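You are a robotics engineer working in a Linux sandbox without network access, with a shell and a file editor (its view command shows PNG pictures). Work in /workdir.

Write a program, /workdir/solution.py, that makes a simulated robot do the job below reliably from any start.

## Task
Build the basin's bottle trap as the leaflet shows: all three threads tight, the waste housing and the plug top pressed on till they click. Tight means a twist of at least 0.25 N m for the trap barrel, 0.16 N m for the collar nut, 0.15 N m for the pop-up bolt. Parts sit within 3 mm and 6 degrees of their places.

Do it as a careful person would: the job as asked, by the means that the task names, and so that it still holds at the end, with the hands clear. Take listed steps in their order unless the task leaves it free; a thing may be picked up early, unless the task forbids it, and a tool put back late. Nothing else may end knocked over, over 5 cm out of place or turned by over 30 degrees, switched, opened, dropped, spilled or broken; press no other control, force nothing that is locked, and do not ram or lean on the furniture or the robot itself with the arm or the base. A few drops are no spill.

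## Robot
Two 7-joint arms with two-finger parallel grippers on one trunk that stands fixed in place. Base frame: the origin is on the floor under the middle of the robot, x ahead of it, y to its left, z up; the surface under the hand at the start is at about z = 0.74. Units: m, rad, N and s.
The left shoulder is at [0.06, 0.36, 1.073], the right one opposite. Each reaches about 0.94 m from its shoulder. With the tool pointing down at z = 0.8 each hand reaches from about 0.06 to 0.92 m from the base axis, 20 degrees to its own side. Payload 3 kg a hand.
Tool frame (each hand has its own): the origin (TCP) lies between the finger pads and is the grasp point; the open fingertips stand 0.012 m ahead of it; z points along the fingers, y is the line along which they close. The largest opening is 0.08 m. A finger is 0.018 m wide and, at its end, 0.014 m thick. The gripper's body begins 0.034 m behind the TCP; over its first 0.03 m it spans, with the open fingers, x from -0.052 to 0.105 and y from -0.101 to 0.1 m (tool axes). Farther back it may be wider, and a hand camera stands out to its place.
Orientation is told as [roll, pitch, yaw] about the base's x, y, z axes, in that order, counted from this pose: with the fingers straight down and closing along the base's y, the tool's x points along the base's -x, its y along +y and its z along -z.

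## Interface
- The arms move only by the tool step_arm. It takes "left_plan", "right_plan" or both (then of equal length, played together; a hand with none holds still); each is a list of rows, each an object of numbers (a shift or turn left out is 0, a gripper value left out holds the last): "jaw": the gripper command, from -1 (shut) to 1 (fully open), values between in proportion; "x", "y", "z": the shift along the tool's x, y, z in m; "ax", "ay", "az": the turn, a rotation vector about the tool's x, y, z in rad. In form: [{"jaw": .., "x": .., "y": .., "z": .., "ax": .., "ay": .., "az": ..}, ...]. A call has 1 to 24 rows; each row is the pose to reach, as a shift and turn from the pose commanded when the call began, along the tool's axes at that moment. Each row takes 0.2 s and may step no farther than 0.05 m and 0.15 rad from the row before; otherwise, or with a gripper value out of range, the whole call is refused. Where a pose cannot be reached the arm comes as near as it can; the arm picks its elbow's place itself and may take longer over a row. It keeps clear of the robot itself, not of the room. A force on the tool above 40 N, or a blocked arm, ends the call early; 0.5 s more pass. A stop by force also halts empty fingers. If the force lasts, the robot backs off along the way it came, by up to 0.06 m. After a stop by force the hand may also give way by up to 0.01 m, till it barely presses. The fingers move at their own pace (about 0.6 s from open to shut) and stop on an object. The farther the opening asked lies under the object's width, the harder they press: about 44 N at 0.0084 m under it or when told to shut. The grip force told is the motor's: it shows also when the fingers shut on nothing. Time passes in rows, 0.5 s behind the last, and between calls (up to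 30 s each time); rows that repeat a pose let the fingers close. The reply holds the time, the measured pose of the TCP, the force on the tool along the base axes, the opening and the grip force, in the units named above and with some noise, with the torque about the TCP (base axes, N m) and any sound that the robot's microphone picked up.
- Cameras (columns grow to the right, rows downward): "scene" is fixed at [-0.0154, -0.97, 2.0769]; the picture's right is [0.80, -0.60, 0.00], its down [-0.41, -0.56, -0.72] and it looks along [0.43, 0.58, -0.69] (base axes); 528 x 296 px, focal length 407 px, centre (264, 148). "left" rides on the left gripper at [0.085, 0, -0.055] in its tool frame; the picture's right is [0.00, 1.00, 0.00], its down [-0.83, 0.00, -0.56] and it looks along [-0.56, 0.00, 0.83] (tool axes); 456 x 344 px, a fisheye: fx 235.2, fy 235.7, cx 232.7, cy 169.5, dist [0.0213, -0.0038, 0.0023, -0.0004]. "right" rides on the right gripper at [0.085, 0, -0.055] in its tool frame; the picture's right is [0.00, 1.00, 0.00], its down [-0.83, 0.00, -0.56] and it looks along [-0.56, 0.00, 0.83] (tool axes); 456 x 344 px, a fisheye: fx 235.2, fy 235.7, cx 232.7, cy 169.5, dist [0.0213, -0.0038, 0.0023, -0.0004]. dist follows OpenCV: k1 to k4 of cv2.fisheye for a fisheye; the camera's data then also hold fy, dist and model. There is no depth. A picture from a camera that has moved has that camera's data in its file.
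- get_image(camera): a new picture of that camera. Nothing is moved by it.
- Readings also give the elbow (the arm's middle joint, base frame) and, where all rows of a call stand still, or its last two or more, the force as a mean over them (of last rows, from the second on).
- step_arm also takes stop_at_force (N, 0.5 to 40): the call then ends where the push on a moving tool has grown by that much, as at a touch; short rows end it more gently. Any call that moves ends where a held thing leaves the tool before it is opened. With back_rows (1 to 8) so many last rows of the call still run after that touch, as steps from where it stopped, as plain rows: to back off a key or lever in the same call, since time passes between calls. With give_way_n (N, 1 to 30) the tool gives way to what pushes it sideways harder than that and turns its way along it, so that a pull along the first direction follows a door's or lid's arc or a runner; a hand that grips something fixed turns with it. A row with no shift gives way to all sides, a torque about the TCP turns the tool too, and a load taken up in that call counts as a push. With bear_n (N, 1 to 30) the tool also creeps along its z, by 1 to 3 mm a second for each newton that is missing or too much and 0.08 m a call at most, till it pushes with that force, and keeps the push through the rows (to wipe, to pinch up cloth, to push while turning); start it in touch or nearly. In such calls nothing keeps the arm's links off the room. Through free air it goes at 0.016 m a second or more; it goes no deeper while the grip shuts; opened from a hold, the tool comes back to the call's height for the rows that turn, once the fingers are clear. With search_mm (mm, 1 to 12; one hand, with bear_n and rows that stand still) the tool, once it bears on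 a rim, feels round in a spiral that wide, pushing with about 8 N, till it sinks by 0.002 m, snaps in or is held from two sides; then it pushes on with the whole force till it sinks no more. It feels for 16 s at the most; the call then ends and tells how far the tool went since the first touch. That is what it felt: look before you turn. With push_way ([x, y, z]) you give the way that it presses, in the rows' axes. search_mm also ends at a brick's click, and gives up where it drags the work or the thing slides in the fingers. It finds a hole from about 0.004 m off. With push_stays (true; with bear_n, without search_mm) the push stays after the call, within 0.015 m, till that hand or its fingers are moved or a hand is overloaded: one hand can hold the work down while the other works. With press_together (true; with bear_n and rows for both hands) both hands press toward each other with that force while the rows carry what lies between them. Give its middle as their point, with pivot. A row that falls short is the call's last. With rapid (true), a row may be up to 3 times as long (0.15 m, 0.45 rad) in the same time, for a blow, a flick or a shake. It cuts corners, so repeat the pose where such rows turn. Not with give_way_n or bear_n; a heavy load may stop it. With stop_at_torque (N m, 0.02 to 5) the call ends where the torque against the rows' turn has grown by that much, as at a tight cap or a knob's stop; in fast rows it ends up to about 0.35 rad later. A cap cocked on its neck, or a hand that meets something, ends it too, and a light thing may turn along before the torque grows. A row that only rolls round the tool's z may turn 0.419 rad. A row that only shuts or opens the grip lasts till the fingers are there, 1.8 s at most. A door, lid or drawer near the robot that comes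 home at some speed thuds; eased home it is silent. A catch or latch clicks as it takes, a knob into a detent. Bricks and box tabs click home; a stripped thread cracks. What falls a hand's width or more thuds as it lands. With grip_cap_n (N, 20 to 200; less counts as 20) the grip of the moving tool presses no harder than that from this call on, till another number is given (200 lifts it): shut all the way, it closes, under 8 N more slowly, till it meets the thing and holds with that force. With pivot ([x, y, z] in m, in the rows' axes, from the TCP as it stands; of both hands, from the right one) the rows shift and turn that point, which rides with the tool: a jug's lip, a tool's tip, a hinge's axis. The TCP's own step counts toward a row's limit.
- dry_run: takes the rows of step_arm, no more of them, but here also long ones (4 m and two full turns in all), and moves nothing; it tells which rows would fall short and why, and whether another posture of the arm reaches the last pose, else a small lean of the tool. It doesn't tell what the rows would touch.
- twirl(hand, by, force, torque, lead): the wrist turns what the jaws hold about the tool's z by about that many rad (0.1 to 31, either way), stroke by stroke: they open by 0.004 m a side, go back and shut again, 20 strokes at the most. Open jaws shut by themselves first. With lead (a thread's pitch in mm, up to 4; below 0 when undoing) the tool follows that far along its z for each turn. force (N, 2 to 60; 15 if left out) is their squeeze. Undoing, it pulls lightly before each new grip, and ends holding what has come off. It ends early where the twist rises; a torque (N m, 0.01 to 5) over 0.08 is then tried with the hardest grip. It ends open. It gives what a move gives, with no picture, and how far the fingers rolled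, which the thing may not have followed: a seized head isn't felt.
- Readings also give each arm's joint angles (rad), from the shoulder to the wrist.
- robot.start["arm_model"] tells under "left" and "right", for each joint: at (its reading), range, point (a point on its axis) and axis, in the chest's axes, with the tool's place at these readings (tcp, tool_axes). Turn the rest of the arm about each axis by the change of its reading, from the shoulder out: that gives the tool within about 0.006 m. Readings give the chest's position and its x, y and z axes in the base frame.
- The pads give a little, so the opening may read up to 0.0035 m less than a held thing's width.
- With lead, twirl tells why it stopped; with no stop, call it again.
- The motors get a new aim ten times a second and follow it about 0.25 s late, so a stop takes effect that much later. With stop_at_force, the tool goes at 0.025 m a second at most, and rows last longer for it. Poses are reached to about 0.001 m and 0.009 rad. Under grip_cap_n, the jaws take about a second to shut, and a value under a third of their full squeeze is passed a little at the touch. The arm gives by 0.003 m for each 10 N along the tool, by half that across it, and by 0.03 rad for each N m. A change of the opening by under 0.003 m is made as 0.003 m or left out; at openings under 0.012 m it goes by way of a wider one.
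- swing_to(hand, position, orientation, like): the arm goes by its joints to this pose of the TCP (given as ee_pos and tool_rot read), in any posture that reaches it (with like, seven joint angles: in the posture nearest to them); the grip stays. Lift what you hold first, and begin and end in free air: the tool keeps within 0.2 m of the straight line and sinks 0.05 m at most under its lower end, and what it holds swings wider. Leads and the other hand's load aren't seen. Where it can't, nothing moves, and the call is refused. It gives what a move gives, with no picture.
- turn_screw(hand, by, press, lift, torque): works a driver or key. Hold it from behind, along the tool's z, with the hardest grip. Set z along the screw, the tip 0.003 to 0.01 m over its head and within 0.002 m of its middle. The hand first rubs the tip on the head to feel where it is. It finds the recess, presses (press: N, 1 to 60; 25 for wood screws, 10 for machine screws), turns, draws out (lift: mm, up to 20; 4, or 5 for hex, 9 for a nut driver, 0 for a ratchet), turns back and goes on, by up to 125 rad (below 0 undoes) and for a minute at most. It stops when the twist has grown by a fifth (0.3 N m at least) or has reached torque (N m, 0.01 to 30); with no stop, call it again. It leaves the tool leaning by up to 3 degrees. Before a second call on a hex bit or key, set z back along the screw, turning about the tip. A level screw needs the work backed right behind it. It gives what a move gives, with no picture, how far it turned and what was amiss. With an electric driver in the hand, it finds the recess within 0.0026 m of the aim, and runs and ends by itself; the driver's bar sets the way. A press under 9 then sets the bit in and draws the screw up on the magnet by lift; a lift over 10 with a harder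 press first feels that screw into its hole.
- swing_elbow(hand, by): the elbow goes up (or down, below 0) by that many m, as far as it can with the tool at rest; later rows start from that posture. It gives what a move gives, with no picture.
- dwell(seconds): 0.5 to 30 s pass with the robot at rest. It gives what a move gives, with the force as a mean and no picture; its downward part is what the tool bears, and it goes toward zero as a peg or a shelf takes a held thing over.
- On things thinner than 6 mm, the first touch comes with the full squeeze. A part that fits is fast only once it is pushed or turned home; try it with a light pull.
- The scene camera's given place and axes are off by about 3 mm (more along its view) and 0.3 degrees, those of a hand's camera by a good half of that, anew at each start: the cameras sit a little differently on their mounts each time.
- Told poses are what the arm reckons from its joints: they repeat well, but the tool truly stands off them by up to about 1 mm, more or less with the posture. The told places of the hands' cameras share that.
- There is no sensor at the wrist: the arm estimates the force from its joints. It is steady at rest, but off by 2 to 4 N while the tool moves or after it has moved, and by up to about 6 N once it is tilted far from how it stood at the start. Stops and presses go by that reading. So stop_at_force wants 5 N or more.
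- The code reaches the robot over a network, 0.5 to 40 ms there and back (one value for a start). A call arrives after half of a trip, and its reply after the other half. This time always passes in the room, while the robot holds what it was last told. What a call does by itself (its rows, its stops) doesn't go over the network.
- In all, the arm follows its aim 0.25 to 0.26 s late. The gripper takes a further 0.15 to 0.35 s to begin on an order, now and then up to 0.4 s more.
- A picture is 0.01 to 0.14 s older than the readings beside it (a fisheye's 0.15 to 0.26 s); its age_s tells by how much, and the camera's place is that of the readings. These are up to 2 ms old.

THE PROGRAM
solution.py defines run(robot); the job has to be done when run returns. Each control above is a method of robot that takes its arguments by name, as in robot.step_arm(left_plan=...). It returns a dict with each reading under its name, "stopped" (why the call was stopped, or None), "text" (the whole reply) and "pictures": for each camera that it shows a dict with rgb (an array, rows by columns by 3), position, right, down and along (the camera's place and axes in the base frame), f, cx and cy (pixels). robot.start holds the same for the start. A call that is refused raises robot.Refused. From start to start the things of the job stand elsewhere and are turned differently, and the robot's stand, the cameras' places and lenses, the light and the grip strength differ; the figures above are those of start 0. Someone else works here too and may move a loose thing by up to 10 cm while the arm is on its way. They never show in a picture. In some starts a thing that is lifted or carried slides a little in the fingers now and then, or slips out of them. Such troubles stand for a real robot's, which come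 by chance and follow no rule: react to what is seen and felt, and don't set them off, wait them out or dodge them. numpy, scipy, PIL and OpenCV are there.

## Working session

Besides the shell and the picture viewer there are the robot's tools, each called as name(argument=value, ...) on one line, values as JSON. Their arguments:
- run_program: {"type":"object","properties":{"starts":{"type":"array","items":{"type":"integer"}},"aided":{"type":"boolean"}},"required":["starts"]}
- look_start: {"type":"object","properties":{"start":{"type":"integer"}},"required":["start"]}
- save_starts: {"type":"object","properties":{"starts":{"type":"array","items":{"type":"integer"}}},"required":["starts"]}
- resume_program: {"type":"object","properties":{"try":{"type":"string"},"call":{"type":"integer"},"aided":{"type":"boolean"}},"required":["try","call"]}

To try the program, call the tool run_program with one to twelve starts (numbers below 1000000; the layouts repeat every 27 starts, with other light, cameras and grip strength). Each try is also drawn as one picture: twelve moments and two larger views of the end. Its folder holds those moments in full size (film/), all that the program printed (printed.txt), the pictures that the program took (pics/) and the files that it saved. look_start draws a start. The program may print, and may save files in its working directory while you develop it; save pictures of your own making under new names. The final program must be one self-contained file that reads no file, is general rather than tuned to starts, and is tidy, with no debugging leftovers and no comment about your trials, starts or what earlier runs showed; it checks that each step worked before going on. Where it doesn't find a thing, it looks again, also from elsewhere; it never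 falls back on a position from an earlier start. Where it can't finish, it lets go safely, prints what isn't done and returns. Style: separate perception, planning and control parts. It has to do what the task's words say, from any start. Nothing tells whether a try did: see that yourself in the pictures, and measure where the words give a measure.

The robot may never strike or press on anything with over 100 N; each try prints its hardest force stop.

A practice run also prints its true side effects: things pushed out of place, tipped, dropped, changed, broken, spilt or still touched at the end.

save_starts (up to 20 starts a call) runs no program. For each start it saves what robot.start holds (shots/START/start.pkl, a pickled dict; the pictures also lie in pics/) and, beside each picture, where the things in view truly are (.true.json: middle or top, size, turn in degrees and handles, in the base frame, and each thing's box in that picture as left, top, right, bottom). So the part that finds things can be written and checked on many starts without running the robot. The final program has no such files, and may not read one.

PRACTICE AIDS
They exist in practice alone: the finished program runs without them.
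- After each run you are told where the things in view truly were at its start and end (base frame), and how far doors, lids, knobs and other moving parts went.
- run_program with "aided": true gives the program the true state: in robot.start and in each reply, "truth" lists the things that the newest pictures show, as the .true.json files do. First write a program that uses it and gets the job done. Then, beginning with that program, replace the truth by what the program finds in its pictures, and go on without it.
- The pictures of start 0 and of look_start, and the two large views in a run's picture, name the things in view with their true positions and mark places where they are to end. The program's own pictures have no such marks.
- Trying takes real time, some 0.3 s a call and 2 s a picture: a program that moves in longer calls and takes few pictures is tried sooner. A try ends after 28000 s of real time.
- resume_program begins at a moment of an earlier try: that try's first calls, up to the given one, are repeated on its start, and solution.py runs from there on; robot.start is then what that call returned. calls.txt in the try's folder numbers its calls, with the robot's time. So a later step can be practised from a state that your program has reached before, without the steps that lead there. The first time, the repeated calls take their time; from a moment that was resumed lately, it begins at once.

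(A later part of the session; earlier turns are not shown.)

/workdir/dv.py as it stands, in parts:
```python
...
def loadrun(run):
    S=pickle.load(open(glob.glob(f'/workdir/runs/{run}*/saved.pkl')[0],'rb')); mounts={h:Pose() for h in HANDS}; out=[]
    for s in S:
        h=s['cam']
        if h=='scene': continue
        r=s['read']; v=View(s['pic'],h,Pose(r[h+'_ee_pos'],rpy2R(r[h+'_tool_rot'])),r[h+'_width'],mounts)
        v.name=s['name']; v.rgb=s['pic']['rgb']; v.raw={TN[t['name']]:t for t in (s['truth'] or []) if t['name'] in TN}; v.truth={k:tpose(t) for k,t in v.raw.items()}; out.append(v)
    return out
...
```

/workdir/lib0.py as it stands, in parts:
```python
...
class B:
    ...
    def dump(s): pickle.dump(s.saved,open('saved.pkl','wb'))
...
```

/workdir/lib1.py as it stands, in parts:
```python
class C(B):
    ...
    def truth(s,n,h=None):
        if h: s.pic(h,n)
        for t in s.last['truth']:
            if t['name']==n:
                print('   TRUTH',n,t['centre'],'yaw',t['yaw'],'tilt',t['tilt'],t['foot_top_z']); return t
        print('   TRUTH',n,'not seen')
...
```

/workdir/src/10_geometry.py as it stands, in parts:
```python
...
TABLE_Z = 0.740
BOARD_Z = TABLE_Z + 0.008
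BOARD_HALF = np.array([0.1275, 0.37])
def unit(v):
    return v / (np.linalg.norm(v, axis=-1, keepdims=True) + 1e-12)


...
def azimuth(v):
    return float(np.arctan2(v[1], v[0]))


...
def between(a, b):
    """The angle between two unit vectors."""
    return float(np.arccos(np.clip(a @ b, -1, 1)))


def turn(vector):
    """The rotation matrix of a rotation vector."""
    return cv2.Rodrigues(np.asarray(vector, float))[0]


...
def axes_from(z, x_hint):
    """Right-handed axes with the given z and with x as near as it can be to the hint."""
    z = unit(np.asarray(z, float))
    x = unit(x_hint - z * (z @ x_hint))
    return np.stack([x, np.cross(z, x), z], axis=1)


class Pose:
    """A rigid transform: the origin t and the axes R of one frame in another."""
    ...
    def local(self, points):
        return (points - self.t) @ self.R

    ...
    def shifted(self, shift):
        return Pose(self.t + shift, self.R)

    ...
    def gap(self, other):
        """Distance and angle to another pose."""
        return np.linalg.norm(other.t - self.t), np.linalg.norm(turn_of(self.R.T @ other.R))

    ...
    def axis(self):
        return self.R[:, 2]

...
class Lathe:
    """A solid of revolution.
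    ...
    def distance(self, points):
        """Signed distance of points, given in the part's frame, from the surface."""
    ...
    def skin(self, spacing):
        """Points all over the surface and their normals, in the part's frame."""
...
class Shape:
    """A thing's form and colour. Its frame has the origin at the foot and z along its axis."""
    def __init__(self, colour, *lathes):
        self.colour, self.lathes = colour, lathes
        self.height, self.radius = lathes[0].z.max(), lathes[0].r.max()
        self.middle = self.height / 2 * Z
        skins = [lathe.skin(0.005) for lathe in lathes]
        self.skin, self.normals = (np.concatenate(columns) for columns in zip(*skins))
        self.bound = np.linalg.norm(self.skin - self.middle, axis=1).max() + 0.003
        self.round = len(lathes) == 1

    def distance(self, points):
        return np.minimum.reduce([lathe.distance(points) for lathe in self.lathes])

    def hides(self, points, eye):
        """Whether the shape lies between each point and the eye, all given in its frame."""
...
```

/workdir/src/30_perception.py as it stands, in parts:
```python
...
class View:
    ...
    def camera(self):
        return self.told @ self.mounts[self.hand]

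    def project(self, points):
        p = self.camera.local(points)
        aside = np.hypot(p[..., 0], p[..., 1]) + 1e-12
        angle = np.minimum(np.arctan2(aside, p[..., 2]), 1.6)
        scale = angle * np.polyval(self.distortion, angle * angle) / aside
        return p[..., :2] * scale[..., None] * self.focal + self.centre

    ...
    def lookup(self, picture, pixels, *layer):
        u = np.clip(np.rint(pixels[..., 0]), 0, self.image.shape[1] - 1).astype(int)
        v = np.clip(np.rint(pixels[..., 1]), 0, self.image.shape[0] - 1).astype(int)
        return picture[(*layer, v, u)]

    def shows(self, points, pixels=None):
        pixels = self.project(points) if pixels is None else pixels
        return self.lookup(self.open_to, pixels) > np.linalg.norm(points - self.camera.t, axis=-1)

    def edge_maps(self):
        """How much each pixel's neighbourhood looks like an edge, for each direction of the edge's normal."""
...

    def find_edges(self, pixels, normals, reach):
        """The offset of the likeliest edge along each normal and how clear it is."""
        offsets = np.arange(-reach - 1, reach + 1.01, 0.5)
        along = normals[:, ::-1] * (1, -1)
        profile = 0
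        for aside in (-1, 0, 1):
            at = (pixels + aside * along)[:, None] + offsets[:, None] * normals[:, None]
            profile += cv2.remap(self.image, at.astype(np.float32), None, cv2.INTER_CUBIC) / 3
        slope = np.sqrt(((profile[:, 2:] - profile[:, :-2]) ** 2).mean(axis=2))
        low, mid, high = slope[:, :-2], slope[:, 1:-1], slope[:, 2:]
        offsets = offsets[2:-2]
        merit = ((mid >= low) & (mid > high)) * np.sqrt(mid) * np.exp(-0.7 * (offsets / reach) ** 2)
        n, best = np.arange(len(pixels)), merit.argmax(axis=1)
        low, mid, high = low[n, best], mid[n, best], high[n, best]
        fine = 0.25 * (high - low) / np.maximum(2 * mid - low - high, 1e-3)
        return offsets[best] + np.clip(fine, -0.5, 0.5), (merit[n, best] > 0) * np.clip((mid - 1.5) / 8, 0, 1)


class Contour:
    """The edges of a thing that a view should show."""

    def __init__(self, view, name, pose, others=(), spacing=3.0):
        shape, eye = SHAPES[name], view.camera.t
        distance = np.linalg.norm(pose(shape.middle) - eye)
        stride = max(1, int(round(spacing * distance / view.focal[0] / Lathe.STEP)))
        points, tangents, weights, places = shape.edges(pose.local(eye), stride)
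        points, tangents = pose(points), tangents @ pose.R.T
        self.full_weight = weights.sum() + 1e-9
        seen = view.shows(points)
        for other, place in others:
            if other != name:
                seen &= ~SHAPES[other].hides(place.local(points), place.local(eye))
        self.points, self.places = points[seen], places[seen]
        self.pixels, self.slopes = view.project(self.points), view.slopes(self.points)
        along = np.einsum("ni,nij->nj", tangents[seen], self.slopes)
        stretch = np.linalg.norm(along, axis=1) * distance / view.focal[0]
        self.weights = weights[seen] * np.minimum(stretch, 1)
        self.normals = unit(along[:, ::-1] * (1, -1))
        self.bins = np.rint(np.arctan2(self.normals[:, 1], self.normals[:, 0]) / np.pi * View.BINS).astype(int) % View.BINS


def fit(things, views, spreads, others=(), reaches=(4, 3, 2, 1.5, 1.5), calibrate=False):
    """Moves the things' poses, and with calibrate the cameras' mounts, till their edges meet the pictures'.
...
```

```bash
cd /workdir; cat > src/20_shapes.py <<'E'


# ======================================================================
# The things of the job
# ======================================================================

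OUTLET_HEIGHT = 0.037
SHAPES = {
    "holder": Shape("wood", Lathe([(29, 0, 0), (45, 0, .5), (45, 19.7, .3), (43, 22, .3), (29, 22, .5)])),
    "base": Shape("white", Lathe([
        (0, 0, 0), (28, 0, 0), (28, 41.5, .2), (27.5, 42, 0), (25, 42, 0), (25, 55, 0), (24.2, 56, .5),
        (22.5, 56, 1), (22.5, 4, .3), (0, 4, 0)])),
    "sieve": Shape("green", Lathe([
        (0, 0, 0), (20, 0, 0), (20, 19, 0), (21, 19, 0), (21, 22, 1), (18.2, 22, 1), (18.2, 3, 0), (4, 3, 0),
        (4, 57, 0), (3, 58, .3), (0, 58, 0)])),
    "seal": Shape("blue", Lathe([(25.3, 0, 0), (29, 0, 0), (29, 5, .3), (25.3, 5, .3)])),
    "barrel": Shape("white", Lathe([
        (26, 0, 1), (28.4, 0, .5), (29, .6, 0), (29, 13, 0), (27.5, 13.5, .2), (27.5, 55.5, .2), (24.3, 58, .2),
        (20, 58, .3), (20, 71.2, 0), (19.2, 72, .5), (17.4, 72, 1), (17.4, 54, .5), (24, 54, 0), (24, 14, 0),
        (26, 14, 0)]), Lathe([
            (13, 23, 0), (16, 23, 0), (16, 54, .2), (17, 54, .2), (17, 63, 0), (16, 64, .5), (13, 64, 1)],
            Pose(OUTLET_HEIGHT * Z, axes_from(X, Y)))),
    "tube": Shape("grey", Lathe([(13, 0, 1), (15, 0, .3), (16, 1, 0), (16, 97, 0), (15, 98, .3), (13, 98, 1)])),
    "washer": Shape("red", Lathe([(16.6, 0, 0), (17.8, 0, 0), (19.5, 7, .3), (16.6, 7, .3)])),
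    "nut": Shape("white", Lathe([
        (21, 0, 1), (25, 0, .5), (25, 20, 0), (24.2, 21, .5), (16.5, 21, 1), (16.5, 18.5, .3), (21, 18.5, 0)])),
    "housing": Shape("white", Lathe([
        (16.5, 0, 1), (20, 0, .5), (20, 14, 0), (25, 14, 0), (28, 17.4, 0), (28, 37, .3), (27.2, 38, .3),
        (22.5, 38, .3), (22.5, 42, .5), (20.5, 42, 1), (20.5, 18, 0), (16.5, 18, 0)])),
    "gasket": Shape("black", Lathe([(23, 0, 0), (29, 0, 0), (29, 6, .2), (23, 6, .2)])),
    "flange": Shape("metal", Lathe([
        (5, 0, 0), (19, 0, .3), (19, 15.5, 0), (29.5, 15.5, 0), (29.5, 16.3, .3), (27, 19, .5), (18, 19, 1),
        (17, 18, .3), (17, 2.5, .2), (5, 2.5, 1)])),
    "bolt": Shape("brass", Lathe([
        (0, 0, 0), (2.5, 0, 0), (4, 2, 0), (4, 11, 0), (9, 11, 0), (11, 13, .3), (11, 47, .3), (10, 48, .3),
        (3.8, 48, 0), (3.8, 60, .3), (0, 60, 0)])),
    "plug": Shape("metal", Lathe([
        (0, 0, 0), (12, 0, 0), (12, 10, 0), (26, 10, 0), (29, 13.3, 0), (29, 14, .3), (25, 16.3, 0), (20, 18.2, 0),
        (14, 19.7, 0), (7, 20.7, 0), (0, 21, 0)])),
}
E
cat > tmp/col.py <<'E'
import sys; sys.path.insert(0,'/workdir')
from dv import *
np.set_printoptions(precision=2,suppress=True,linewidth=170)
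A={}
for run in [f'031_start{s}' for s in range(216,228)]+[f'030_start{s}' for s in range(100,112)]:
    for v in loadrun(run):
        if v.name not in('survey','roll'): continue
        ref=np.median(v.image[v.open_to>1][::7],axis=0); L=ref.mean()
        def add(n,P):
            P=P[v.shows(P)]
            if len(P)<5: return
            c=v.lookup(v.image,v.project(P)); s=c.sum(1)+30
            A.setdefault(n,[]).append(np.c_[(c[:,0]-c[:,2])/s,(c[:,1]-(c[:,0]+c[:,2])/2)/s,c.mean(1),c.mean(1)/L])
        for n,p in v.truth.items():
            if v.raw[n]['tilt'] and n not in('bolt','barrel'): continue
            S=SHAPES[n]; e=p.local(v.camera.t); m=(unit(e-S.skin)*S.normals).sum(1)>0.4; P=S.skin[m]; P=P[~S.hides(P,e)]; add(n,p(P))
        if 'holder' in v.truth:
            c=v.truth['holder'].t; rng=np.random.default_rng(0)
            add('board',c+rng.uniform(-1,1,(60,3))*[0.12,0.36,0]); add('table',c+[-0.16,0,-0.008]+rng.uniform(-1,1,(60,3))*[0.015,0.36,0])
for n,a in A.items():
    a=np.concatenate(a); print(f'{n:8s}',*[np.percentile(a[:,k],[5,25,50,75,95]) for k in range(4)])
E
python tmp/col.py
```

```text
sieve    [-0.1  -0.08 -0.06 -0.04  0.  ] [0.02 0.1  0.15 0.18 0.22] [ 34.61  54.    73.78 107.33 153.85] [0.29 0.45 0.6  0.87 1.25]
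seal     [-0.35 -0.29 -0.24 -0.16 -0.02] [-0.06 -0.04 -0.04 -0.03 -0.01] [ 43.96  79.19 104.05 123.35 154.84] [0.37 0.68 0.88 1.01 1.21]
tube     [-0.06 -0.04 -0.02 -0.01  0.02] [-0.01 -0.   -0.    0.    0.01] [ 28.19  70.25  97.71 146.75 211.51] [0.24 0.59 0.82 1.21 1.68]
washer   [0.01 0.13 0.22 0.31 0.42] [-0.2  -0.14 -0.11 -0.07 -0.01] [ 27.96  62.95  90.91 110.29 160.76] [0.25 0.54 0.77 0.91 1.37]
barrel   [-0.02 -0.    0.01  0.02  0.04] [-0.01 -0.    0.    0.    0.01] [ 53.88 124.33 192.71 230.72 254.4 ] [0.45 1.03 1.56 1.85 2.13]
base     [-0.02  0.    0.02  0.05  0.17] [-0.01 -0.    0.    0.01  0.02] [ 43.16  92.02 138.77 184.21 235.32] [0.35 0.77 1.18 1.54 1.92]
holder   [-0.01  0.02  0.11  0.16  0.21] [-0.01  0.    0.01  0.01  0.02] [ 37.45  86.26 126.5  162.84 216.86] [0.3  0.72 1.07 1.34 1.84]
board    [-0.07 -0.05 -0.03 -0.01  0.07] [-0.01 -0.01 -0.    0.    0.01] [ 49.41  87.51 109.05 131.44 200.49] [0.42 0.74 0.9  1.05 1.66]
table    [-0.01  0.01  0.02  0.03  0.06] [-0.    0.    0.    0.01  0.01] [145.24 176.41 196.89 213.86 244.27] [1.2  1.45 1.61 1.75 2.03]
gasket   [-0.06 -0.03 -0.    0.06  0.15] [-0.02 -0.01 -0.01 -0.    0.01] [16.91 31.58 40.97 53.99 91.5 ] [0.15 0.27 0.33 0.42 0.7 ]
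flange   [-0.04 -0.01  0.    0.02  0.06] [-0.01 -0.    0.    0.01  0.01] [ 24.62  59.84 104.45 157.87 241.62] [0.21 0.49 0.85 1.27 1.98]
nut      [-0.04 -0.01  0.    0.02  0.04] [-0.01 -0.   -0.    0.    0.01] [ 37.62 106.49 180.6  220.33 250.3 ] [0.31 0.89 1.47 1.8  2.11]
housing  [-0.02 -0.    0.01  0.03  0.1 ] [-0.01 -0.    0.    0.    0.01] [ 42.4   94.12 149.31 196.3  237.94] [0.35 0.78 1.24 1.63 1.99]
bolt     [-0.02  0.11  0.22  0.27  0.34] [-0.    0.01  0.03  0.05  0.06] [ 29.55  60.23  90.28 126.96 188.75] [0.25 0.48 0.7  1.01 1.52]
plug     [-0.1  -0.03  0.01  0.03  0.08] [-0.03 -0.01 -0.    0.    0.01] [ 44.28  84.25 111.41 148.89 238.65] [0.36 0.65 0.88 1.16 1.89]
```

```bash
cd /workdir; python - <<'E'
import re
s=open('src/10_geometry.py').read()
s=s.replace('''        self.bound = np.linalg.norm(self.skin - self.middle, axis=1).max() + 0.003
        self.round = len(lathes) == 1
''','''        self.bound = np.linalg.norm(self.skin - self.middle, axis=1).max() + 0.003
        self.round = len(lathes) == 1
''')
s+='''

class Slab:
    """The outline of the board's top, with its frame at the middle of the top."""

    colour, middle, bound = None, np.zeros(3), 0.4

    def edges(self, eye, stride):
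        points, tangents = [], []
        for along, across in ((0, 1), (1, 0)):
            for side in (-1, 1):
                run = np.arange(0.01 - BOARD_HALF[along], BOARD_HALF[along] - 0.01, 0.006)
                points.append(run[:, None] * np.eye(3)[along] + side * BOARD_HALF[across] * np.eye(3)[across])
                tangents.append(np.tile(np.eye(3)[along], (len(run), 1)))
        points = np.concatenate(points)
        return points, np.concatenate(tangents), np.full(len(points), 0.5), np.zeros(len(points))

    def hides(self, points, eye):
        return np.zeros(len(points), bool)
'''
open('src/10_geometry.py','w').write(s)
s=open('src/20_shapes.py').read()
s=s.replace('''SHAPES = {
''','''SHAPES = {
    "board": Slab(),
    "peg": Shape("wood", Lathe([(0, 0, 0), (12.5, 0, .5), (12.5, 20, .5), (0, 20, 0)])),
    "socket": Shape("wood", Lathe([(4.5, 0, 0), (13, 0, .5), (13, 20, .5), (4.5, 20, 1)])),
''')
s+='''
# Places on the board, from the holder in its middle.
FIXTURES = {"holder": (0, 0, 0), "peg": (0.06, 0.32, 0), "socket": (-0.07, -0.315, 0)}
RAILS = ((-0.068, 0.135), (-0.068, -0.225))
RAILS_HALF, RAILS_Z = np.array([0.036, 0.02]), BOARD_Z + 0.009

# How a thing may rest, the likeliest first: the tilt of its axis in degrees.
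RESTS = {
    "base": (0, 90), "seal": (0,), "sieve": (0, 90), "washer": (0, 180), "gasket": (0,), "bolt": (90,),
    "barrel": (90, 0), "housing": (0, 90, 180), "nut": (0, 180, 90), "flange": (0, 180, 56), "tube": (0, 90),
    "plug": (0, 180, 38),
}


class World:
    """Where the board and the parts are, as last seen."""

    def __init__(self):
        self.board, self.things = None, {}

    def set_board(self, board):
        self.board = board
        self.things.update({name: Pose(board(np.array(place, float))) for name, place in FIXTURES.items()})

    def floor(self, points, margin=0.0):
        """The height of what lies under the points: the table, the board or the rails on it."""
        if self.board is None:
            return np.full(points.shape[:-1], BOARD_Z)
        p = self.board.local(points)[..., :2]
        height = np.where((np.abs(p) < BOARD_HALF + margin).all(axis=-1), BOARD_Z, TABLE_Z)
        for rails in RAILS:
            height = np.where((np.abs(p - rails) < RAILS_HALF + margin).all(axis=-1), RAILS_Z, height)
        return height

    def others(self, *names):
        return [(name, pose) for name, pose in self.things.items() if name not in names]

    def middle(self, name):
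        return self.things[name](SHAPES[name].middle)
'''
open('src/20_shapes.py','w').write(s)
s=open('src/30_perception.py').read()
s=s.replace('''    def find_edges(self''','''    def colour_map(self, colour):
        """Which pixels may belong to a thing of this colour."""
        if colour not in self._colours:
            red, green, blue = np.moveaxis(self.image, 2, 0)
            total = red + green + blue + 30
            warm, leafy = (red - blue) / total, (green - (red + blue) / 2) / total
            neutral = (np.abs(warm) < 0.085) & (np.abs(leafy) < 0.03)
            self._colours[colour] = {
                "green": leafy > 0.06, "blue": warm < -0.13, "red": (leafy < -0.05) & (warm > 0.06),
                "brass": (warm > 0.13) & (leafy > 0.015), "wood": (warm > 0.08) & (np.abs(leafy) < 0.035),
                "white": neutral & (total > 380), "black": total < 240, "grey": neutral, "metal": neutral,
            }[colour]
        return self._colours[colour]

    def find_edges(self''')
s+='''

def colour_share(name, pose, view, shifts):
    """For each shift of the pose, the share of the thing's skin in view that has its colour, and how much is in view."""
    shape = SHAPES[name]
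    eye = pose.local(view.camera.t)
    points = shape.skin[(unit(eye - shape.skin) * shape.normals).sum(axis=1) > 0.4]
    points = points[np.linspace(0, len(points) - 1, 24).astype(int)]
    points = pose(points[~shape.hides(points, eye)]) + shifts[:, None]
    pixels = view.project(points)
    seen = view.shows(points, pixels)
    return (seen & view.lookup(view.colour_map(shape.colour), pixels)).sum(axis=1), seen.sum(axis=1)


def likeness(name, pose, views, shifts=np.zeros((1, 3)), others=(), spacing=3.0):
    """For each shift of the pose, how well the pictures' edges and colours bear it out, from 0 to about 1."""
    colour = np.ones(len(shifts))
    if SHAPES[name].colour:
        matching, seen = np.sum([colour_share(name, pose, view, shifts) for view in views], axis=0)
        colour = np.clip(matching / (seen + 1) / 0.4 - 0.4, 0, 1)
    score, hopeful = np.zeros(len(shifts)), np.flatnonzero(colour > 0.2)
    if len(hopeful):
        found, sought, whole = 0, 0, 1e-9
        for view in views:
            contour = Contour(view, name, pose, others, spacing, clipped=False)
            points = contour.points + shifts[hopeful, None]
            pixels = view.project(points)
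            weights = view.shows(points, pixels) * contour.weights
            found += (weights * view.lookup(view.edge_maps(), pixels, contour.bins)).sum(axis=1)
            sought, whole = sought + weights.sum(axis=1), max(whole, contour.weights.sum())
        score[hopeful] = colour[hopeful] * found / (sought + 0.15 * whole)
    return score


def best_views(views, point, count):
    """The nearest of the views that have the point in their picture."""
    near = [v for v in views if between(unit(point - v.camera.t), v.camera.axis) < 1.0]
    return sorted(near, key=lambda v: np.linalg.norm(point - v.camera.t) + 0.1 * (not v.shows(point)))[:count]


def resting_poses(name, tilt):
    """The thing's poses on a floor at height 0 with its middle over the origin, for a tilt in degrees."""
    shape, tilt = SHAPES[name], np.radians(tilt)
    level = abs(np.sin(tilt)) < 0.01
    rolls = (0,) if shape.round or level else (np.pi / 2 - 0.19, 0.19 - np.pi / 2)
    for yaw in np.linspace(0, 2 * np.pi, 1 if shape.round and level else 24, endpoint=False):
        for roll in rolls:
            R = turn(yaw * Z) @ turn(tilt * Y) @ turn(roll * Z)
            middle = R @ shape.middle
            yield Pose([-middle[0], -middle[1], -(shape.skin @ R[2]).min()], R)


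def candidates(name, tilt, views, world, low, high, count):
    """The likeliest poses of a thing that rests with this tilt and has its middle within the bounds."""
    found, others = [], world.others(name)
    cells = np.ceil((high - low) / 0.11).astype(int)
    size = (high - low) / cells
    step = 0.003 if tilt in (0, 180) and SHAPES[name].round else 0.005
    grid = np.stack(np.meshgrid(*[np.arange(-s / 2, s / 2, step) for s in size], [0.0]), axis=-1).reshape(-1, 3)
    for index in np.ndindex(*cells):
        centre = np.r_[low + (np.array(index) + 0.5) * size, BOARD_Z]
        near = best_views(views, centre, 3)
        if not near:
            continue
        shifts = grid + (world.floor(centre + grid) - BOARD_Z)[:, None] * Z
        for other, place in others:
            shifts = shifts[np.linalg.norm((centre + shifts - place(SHAPES[other].middle))[:, :2], axis=1) > 0.022]
        for k, rest in enumerate(resting_poses(name, tilt)):
            pose = rest.shifted(centre)
            if k == 0 and tilt == 90:
                matching, seen = np.sum([colour_share(name, pose, view, shifts) for view in near], axis=0)
                shifts = shifts[matching > 0.25 * seen]
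            if not len(shifts):
                break
            score = likeness(name, pose, near, shifts, spacing=5.0)
            for _ in range(2):
                best = score.argmax()
                found.append((score[best], pose.shifted(shifts[best])))
                score = score * (np.linalg.norm(shifts - shifts[best], axis=1) > 0.012)
    chosen = []
    for score, pose in sorted(found, key=lambda entry: -entry[0]):
        middle = pose(SHAPES[name].middle)
        if score > 0.08 and len(chosen) < count and not any(
                np.linalg.norm(middle - p(SHAPES[name].middle)) < 0.012 and pose.gap(p)[1] < 0.6 for p in chosen):
            chosen.append(pose)
    return chosen


def is_possible(name, pose, world):
    """Whether a thing could rest so: on the floor, and not within another."""
    skin = pose(SHAPES[name].skin)
    above, near = skin[:, 2] - world.floor(skin, -0.004), skin[:, 2] - world.floor(skin, 0.004)
    if above.min() < -0.006 or near.min() > 0.012:
        return False
    return all((SHAPES[other].distance(place.local(skin)) < -0.001).mean() < 0.03 for other, place in world.others(name))


def settle(name, guess, views, others, shift=0.004, twist=0.15, reaches=(4, 3, 2.5, 2, 1.5, 1.5)):
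    """Fits one thing from a guess. Returns how well the pictures bear the result out, and the pose."""
    poses, met = fit({name: guess}, views, {name: [shift] * 3 + [twist] * 3}, others, reaches)
    return float(np.sqrt(met[name] * max(likeness(name, poses[name], views, others=others)[0], 0))), poses[name]


def search(name, views, world, low, high, tilts=None):
    """Looks for a thing that rests within the bounds. Returns the best score and pose."""
    best = (0.0, None)
    for tilt in tilts or RESTS[name]:
        for guess in candidates(name, tilt, views, world, low, high, 8):
            near = best_views(views, guess(SHAPES[name].middle), 4)
            score, pose = settle(name, guess, near, world.others(name))
            if score > best[0] and is_possible(name, pose, world):
                best = (score, pose)
        if best[0] > SURE:
            break
    return best


SURE = 0.55


def find_board(views, low, high):
    """The board's pose, from the holder in its middle and its outline; None if it isn't seen."""
    world = World()
    score, holder = search("holder", views, world, low, high, (0,))
    if score < 0.25:
        return None
    guesses = [Pose([*holder.t[:2], BOARD_Z], turn(yaw * Z)) for yaw in np.arange(-0.6, 0.6, 0.008)]
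    board = max(guesses, key=lambda guess: likeness("board", guess, views)[0])
    board = fit({"board": board}, views, {"board": [0.002, 0.002, 1e-6, 1e-6, 1e-6, 0.02]})[0]["board"]
    return Pose([*holder.t[:2], BOARD_Z], board.R)
'''
s=s.replace("others=(), spacing=3.0):\n        shape, eye","others=(), spacing=3.0, clipped=True):\n        shape, eye")
s=s.replace("        self.full_weight = weights.sum() + 1e-9\n        seen = view.shows(points)\n","        seen = view.shows(points) if clipped else np.ones(len(points), bool)\n")
open('src/30_perception.py','w').write(s)
E
cat > tmp/det.py <<'E'
import os; os.environ['OMP_NUM_THREADS']=os.environ['OPENBLAS_NUM_THREADS']='1'
import sys; sys.path.insert(0,'/workdir')
from dv import *
cv2.setNumThreads(1)
def one(run):
    V=loadrun(run); raw={}; T={}
    for v in V[2:]:
        if v.name in('survey',): raw.update(v.raw); T.update(v.truth)
    sv=[v for v in V if v.name=='survey']; rv=[v for v in V if v.name=='roll']
    t0=time.time(); w=World(); b=find_board(sv,np.array([0.6,-0.25]),np.array([0.93,0.25])); w.set_board(b)
    out=f'{run} board {np.round(b.t[:2],4)} {azimuth(b.R[:,0]):.3f} t{time.time()-t0:.0f} | '
    lo,hi=b.t[:2]-BOARD_HALF-0.06,b.t[:2]+BOARD_HALF+0.06; sc={}
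    for n in RESTS:
        t0=time.time()
        if n=='base': s,p=settle(n,Pose(b.t),best_views(sv,b.t,4),w.others())
        else: s,p=search(n,sv,w,lo,hi)
        if p is None: out+=f'{n} NONE; '; continue
        w.things[n]=p; sc[n]=s
        if n=='gasket':
            ks=['holder','base','seal','sieve','washer','gasket']; ks=[k for k in ks if k in w.things]
            P,q=fit({k:w.things[k] for k in ks},sv+rv,{k:[0.004,0.004,0.0003,0.003,0.003,0.003] if k in('holder','base') else [0.004]*3+[0.1]*3 for k in ks},calibrate=True,reaches=(5,4,3,2,1.5)); w.things.update(P)
        out+=f'{n} {s:.2f}'+(f' t{time.time()-t0:.0f}' if time.time()-t0>3 else '')
        if n in T:
            off=SHAPES[n].middle+(0.0175*X if n=='barrel' else 0); e=np.linalg.norm(p(off)-raw[n]['centre'])*1000; dt=np.degrees(p.tilt)-raw[n]['tilt']
            if e>3.5 or abs(dt)>6: out+=f' !!e{e:.0f} dt{dt:.0f}'
            if raw[n]['tilt']>60 and p.axis@T[n].axis<0.9: out+=f' !!dir{p.axis@T[n].axis:.1f}'
        out+='; '
    pickle.dump(dict(board=(b.t,b.R),things={k:(p.t,p.R) for k,p in w.things.items()},mounts={h:(m.t,m.R) for h,m in V[0].mounts.items()}),open(f'/workdir/tmp/det_{run}.pkl','wb'))
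    return out
if __name__=='__main__':
    from multiprocessing import Pool
    with Pool(2) as p:
        for o in p.imap(one,sys.argv[1:]): print(o,flush=True)
E
time python tmp/det.py 031_start216 031_start217 031_start218 031_start227
```

```text
031_start216 board [0.7383 0.0687] 0.003 t1 | base 0.66; seal 0.78; sieve 0.67; washer 0.72; gasket 0.61; bolt 0.26 !!e10 dt1 !!dir-1.0; barrel 0.64 t35; housing 0.69; nut 0.77; flange 0.75; tube 0.59; plug 0.73; 
031_start217 board [ 0.7401 -0.0302] -0.002 t1 | base 0.71; seal 0.69; sieve 0.63 !!e5 dt2; washer 0.65; gasket 0.65 !!e5 dt1; bolt 0.57 !!dir-1.0; barrel 0.61 t40; housing 0.63; nut 0.75; flange 0.70; tube 0.71; plug 0.51 t10 !!e12 dt-7; 
031_start218 board [ 0.7425 -0.0312] 0.002 t1 | base 0.67; seal 0.74; sieve 0.71 !!e5 dt1; washer 0.74 !!e4 dt2; gasket 0.70; bolt 0.55 !!dir-1.0; barrel 0.41 t63 !!e4 dt-13; housing 0.67; nut 0.84; flange 0.72; tube 0.71; plug 0.75; 
031_start227 board [ 0.7413 -0.0308] 0.002 t1 | base 0.69; seal 0.75; sieve 0.73; washer 0.76; gasket 0.67; bolt 0.42 !!dir-1.0; barrel 0.58 t37; housing 0.68; nut 0.78; flange 0.68; tube 0.48 t10 !!e608 dt-1; plug 0.74 !!e4 dt0; 
real	2m1.966s
user	3m58.528s
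sys	0m0.442s
```

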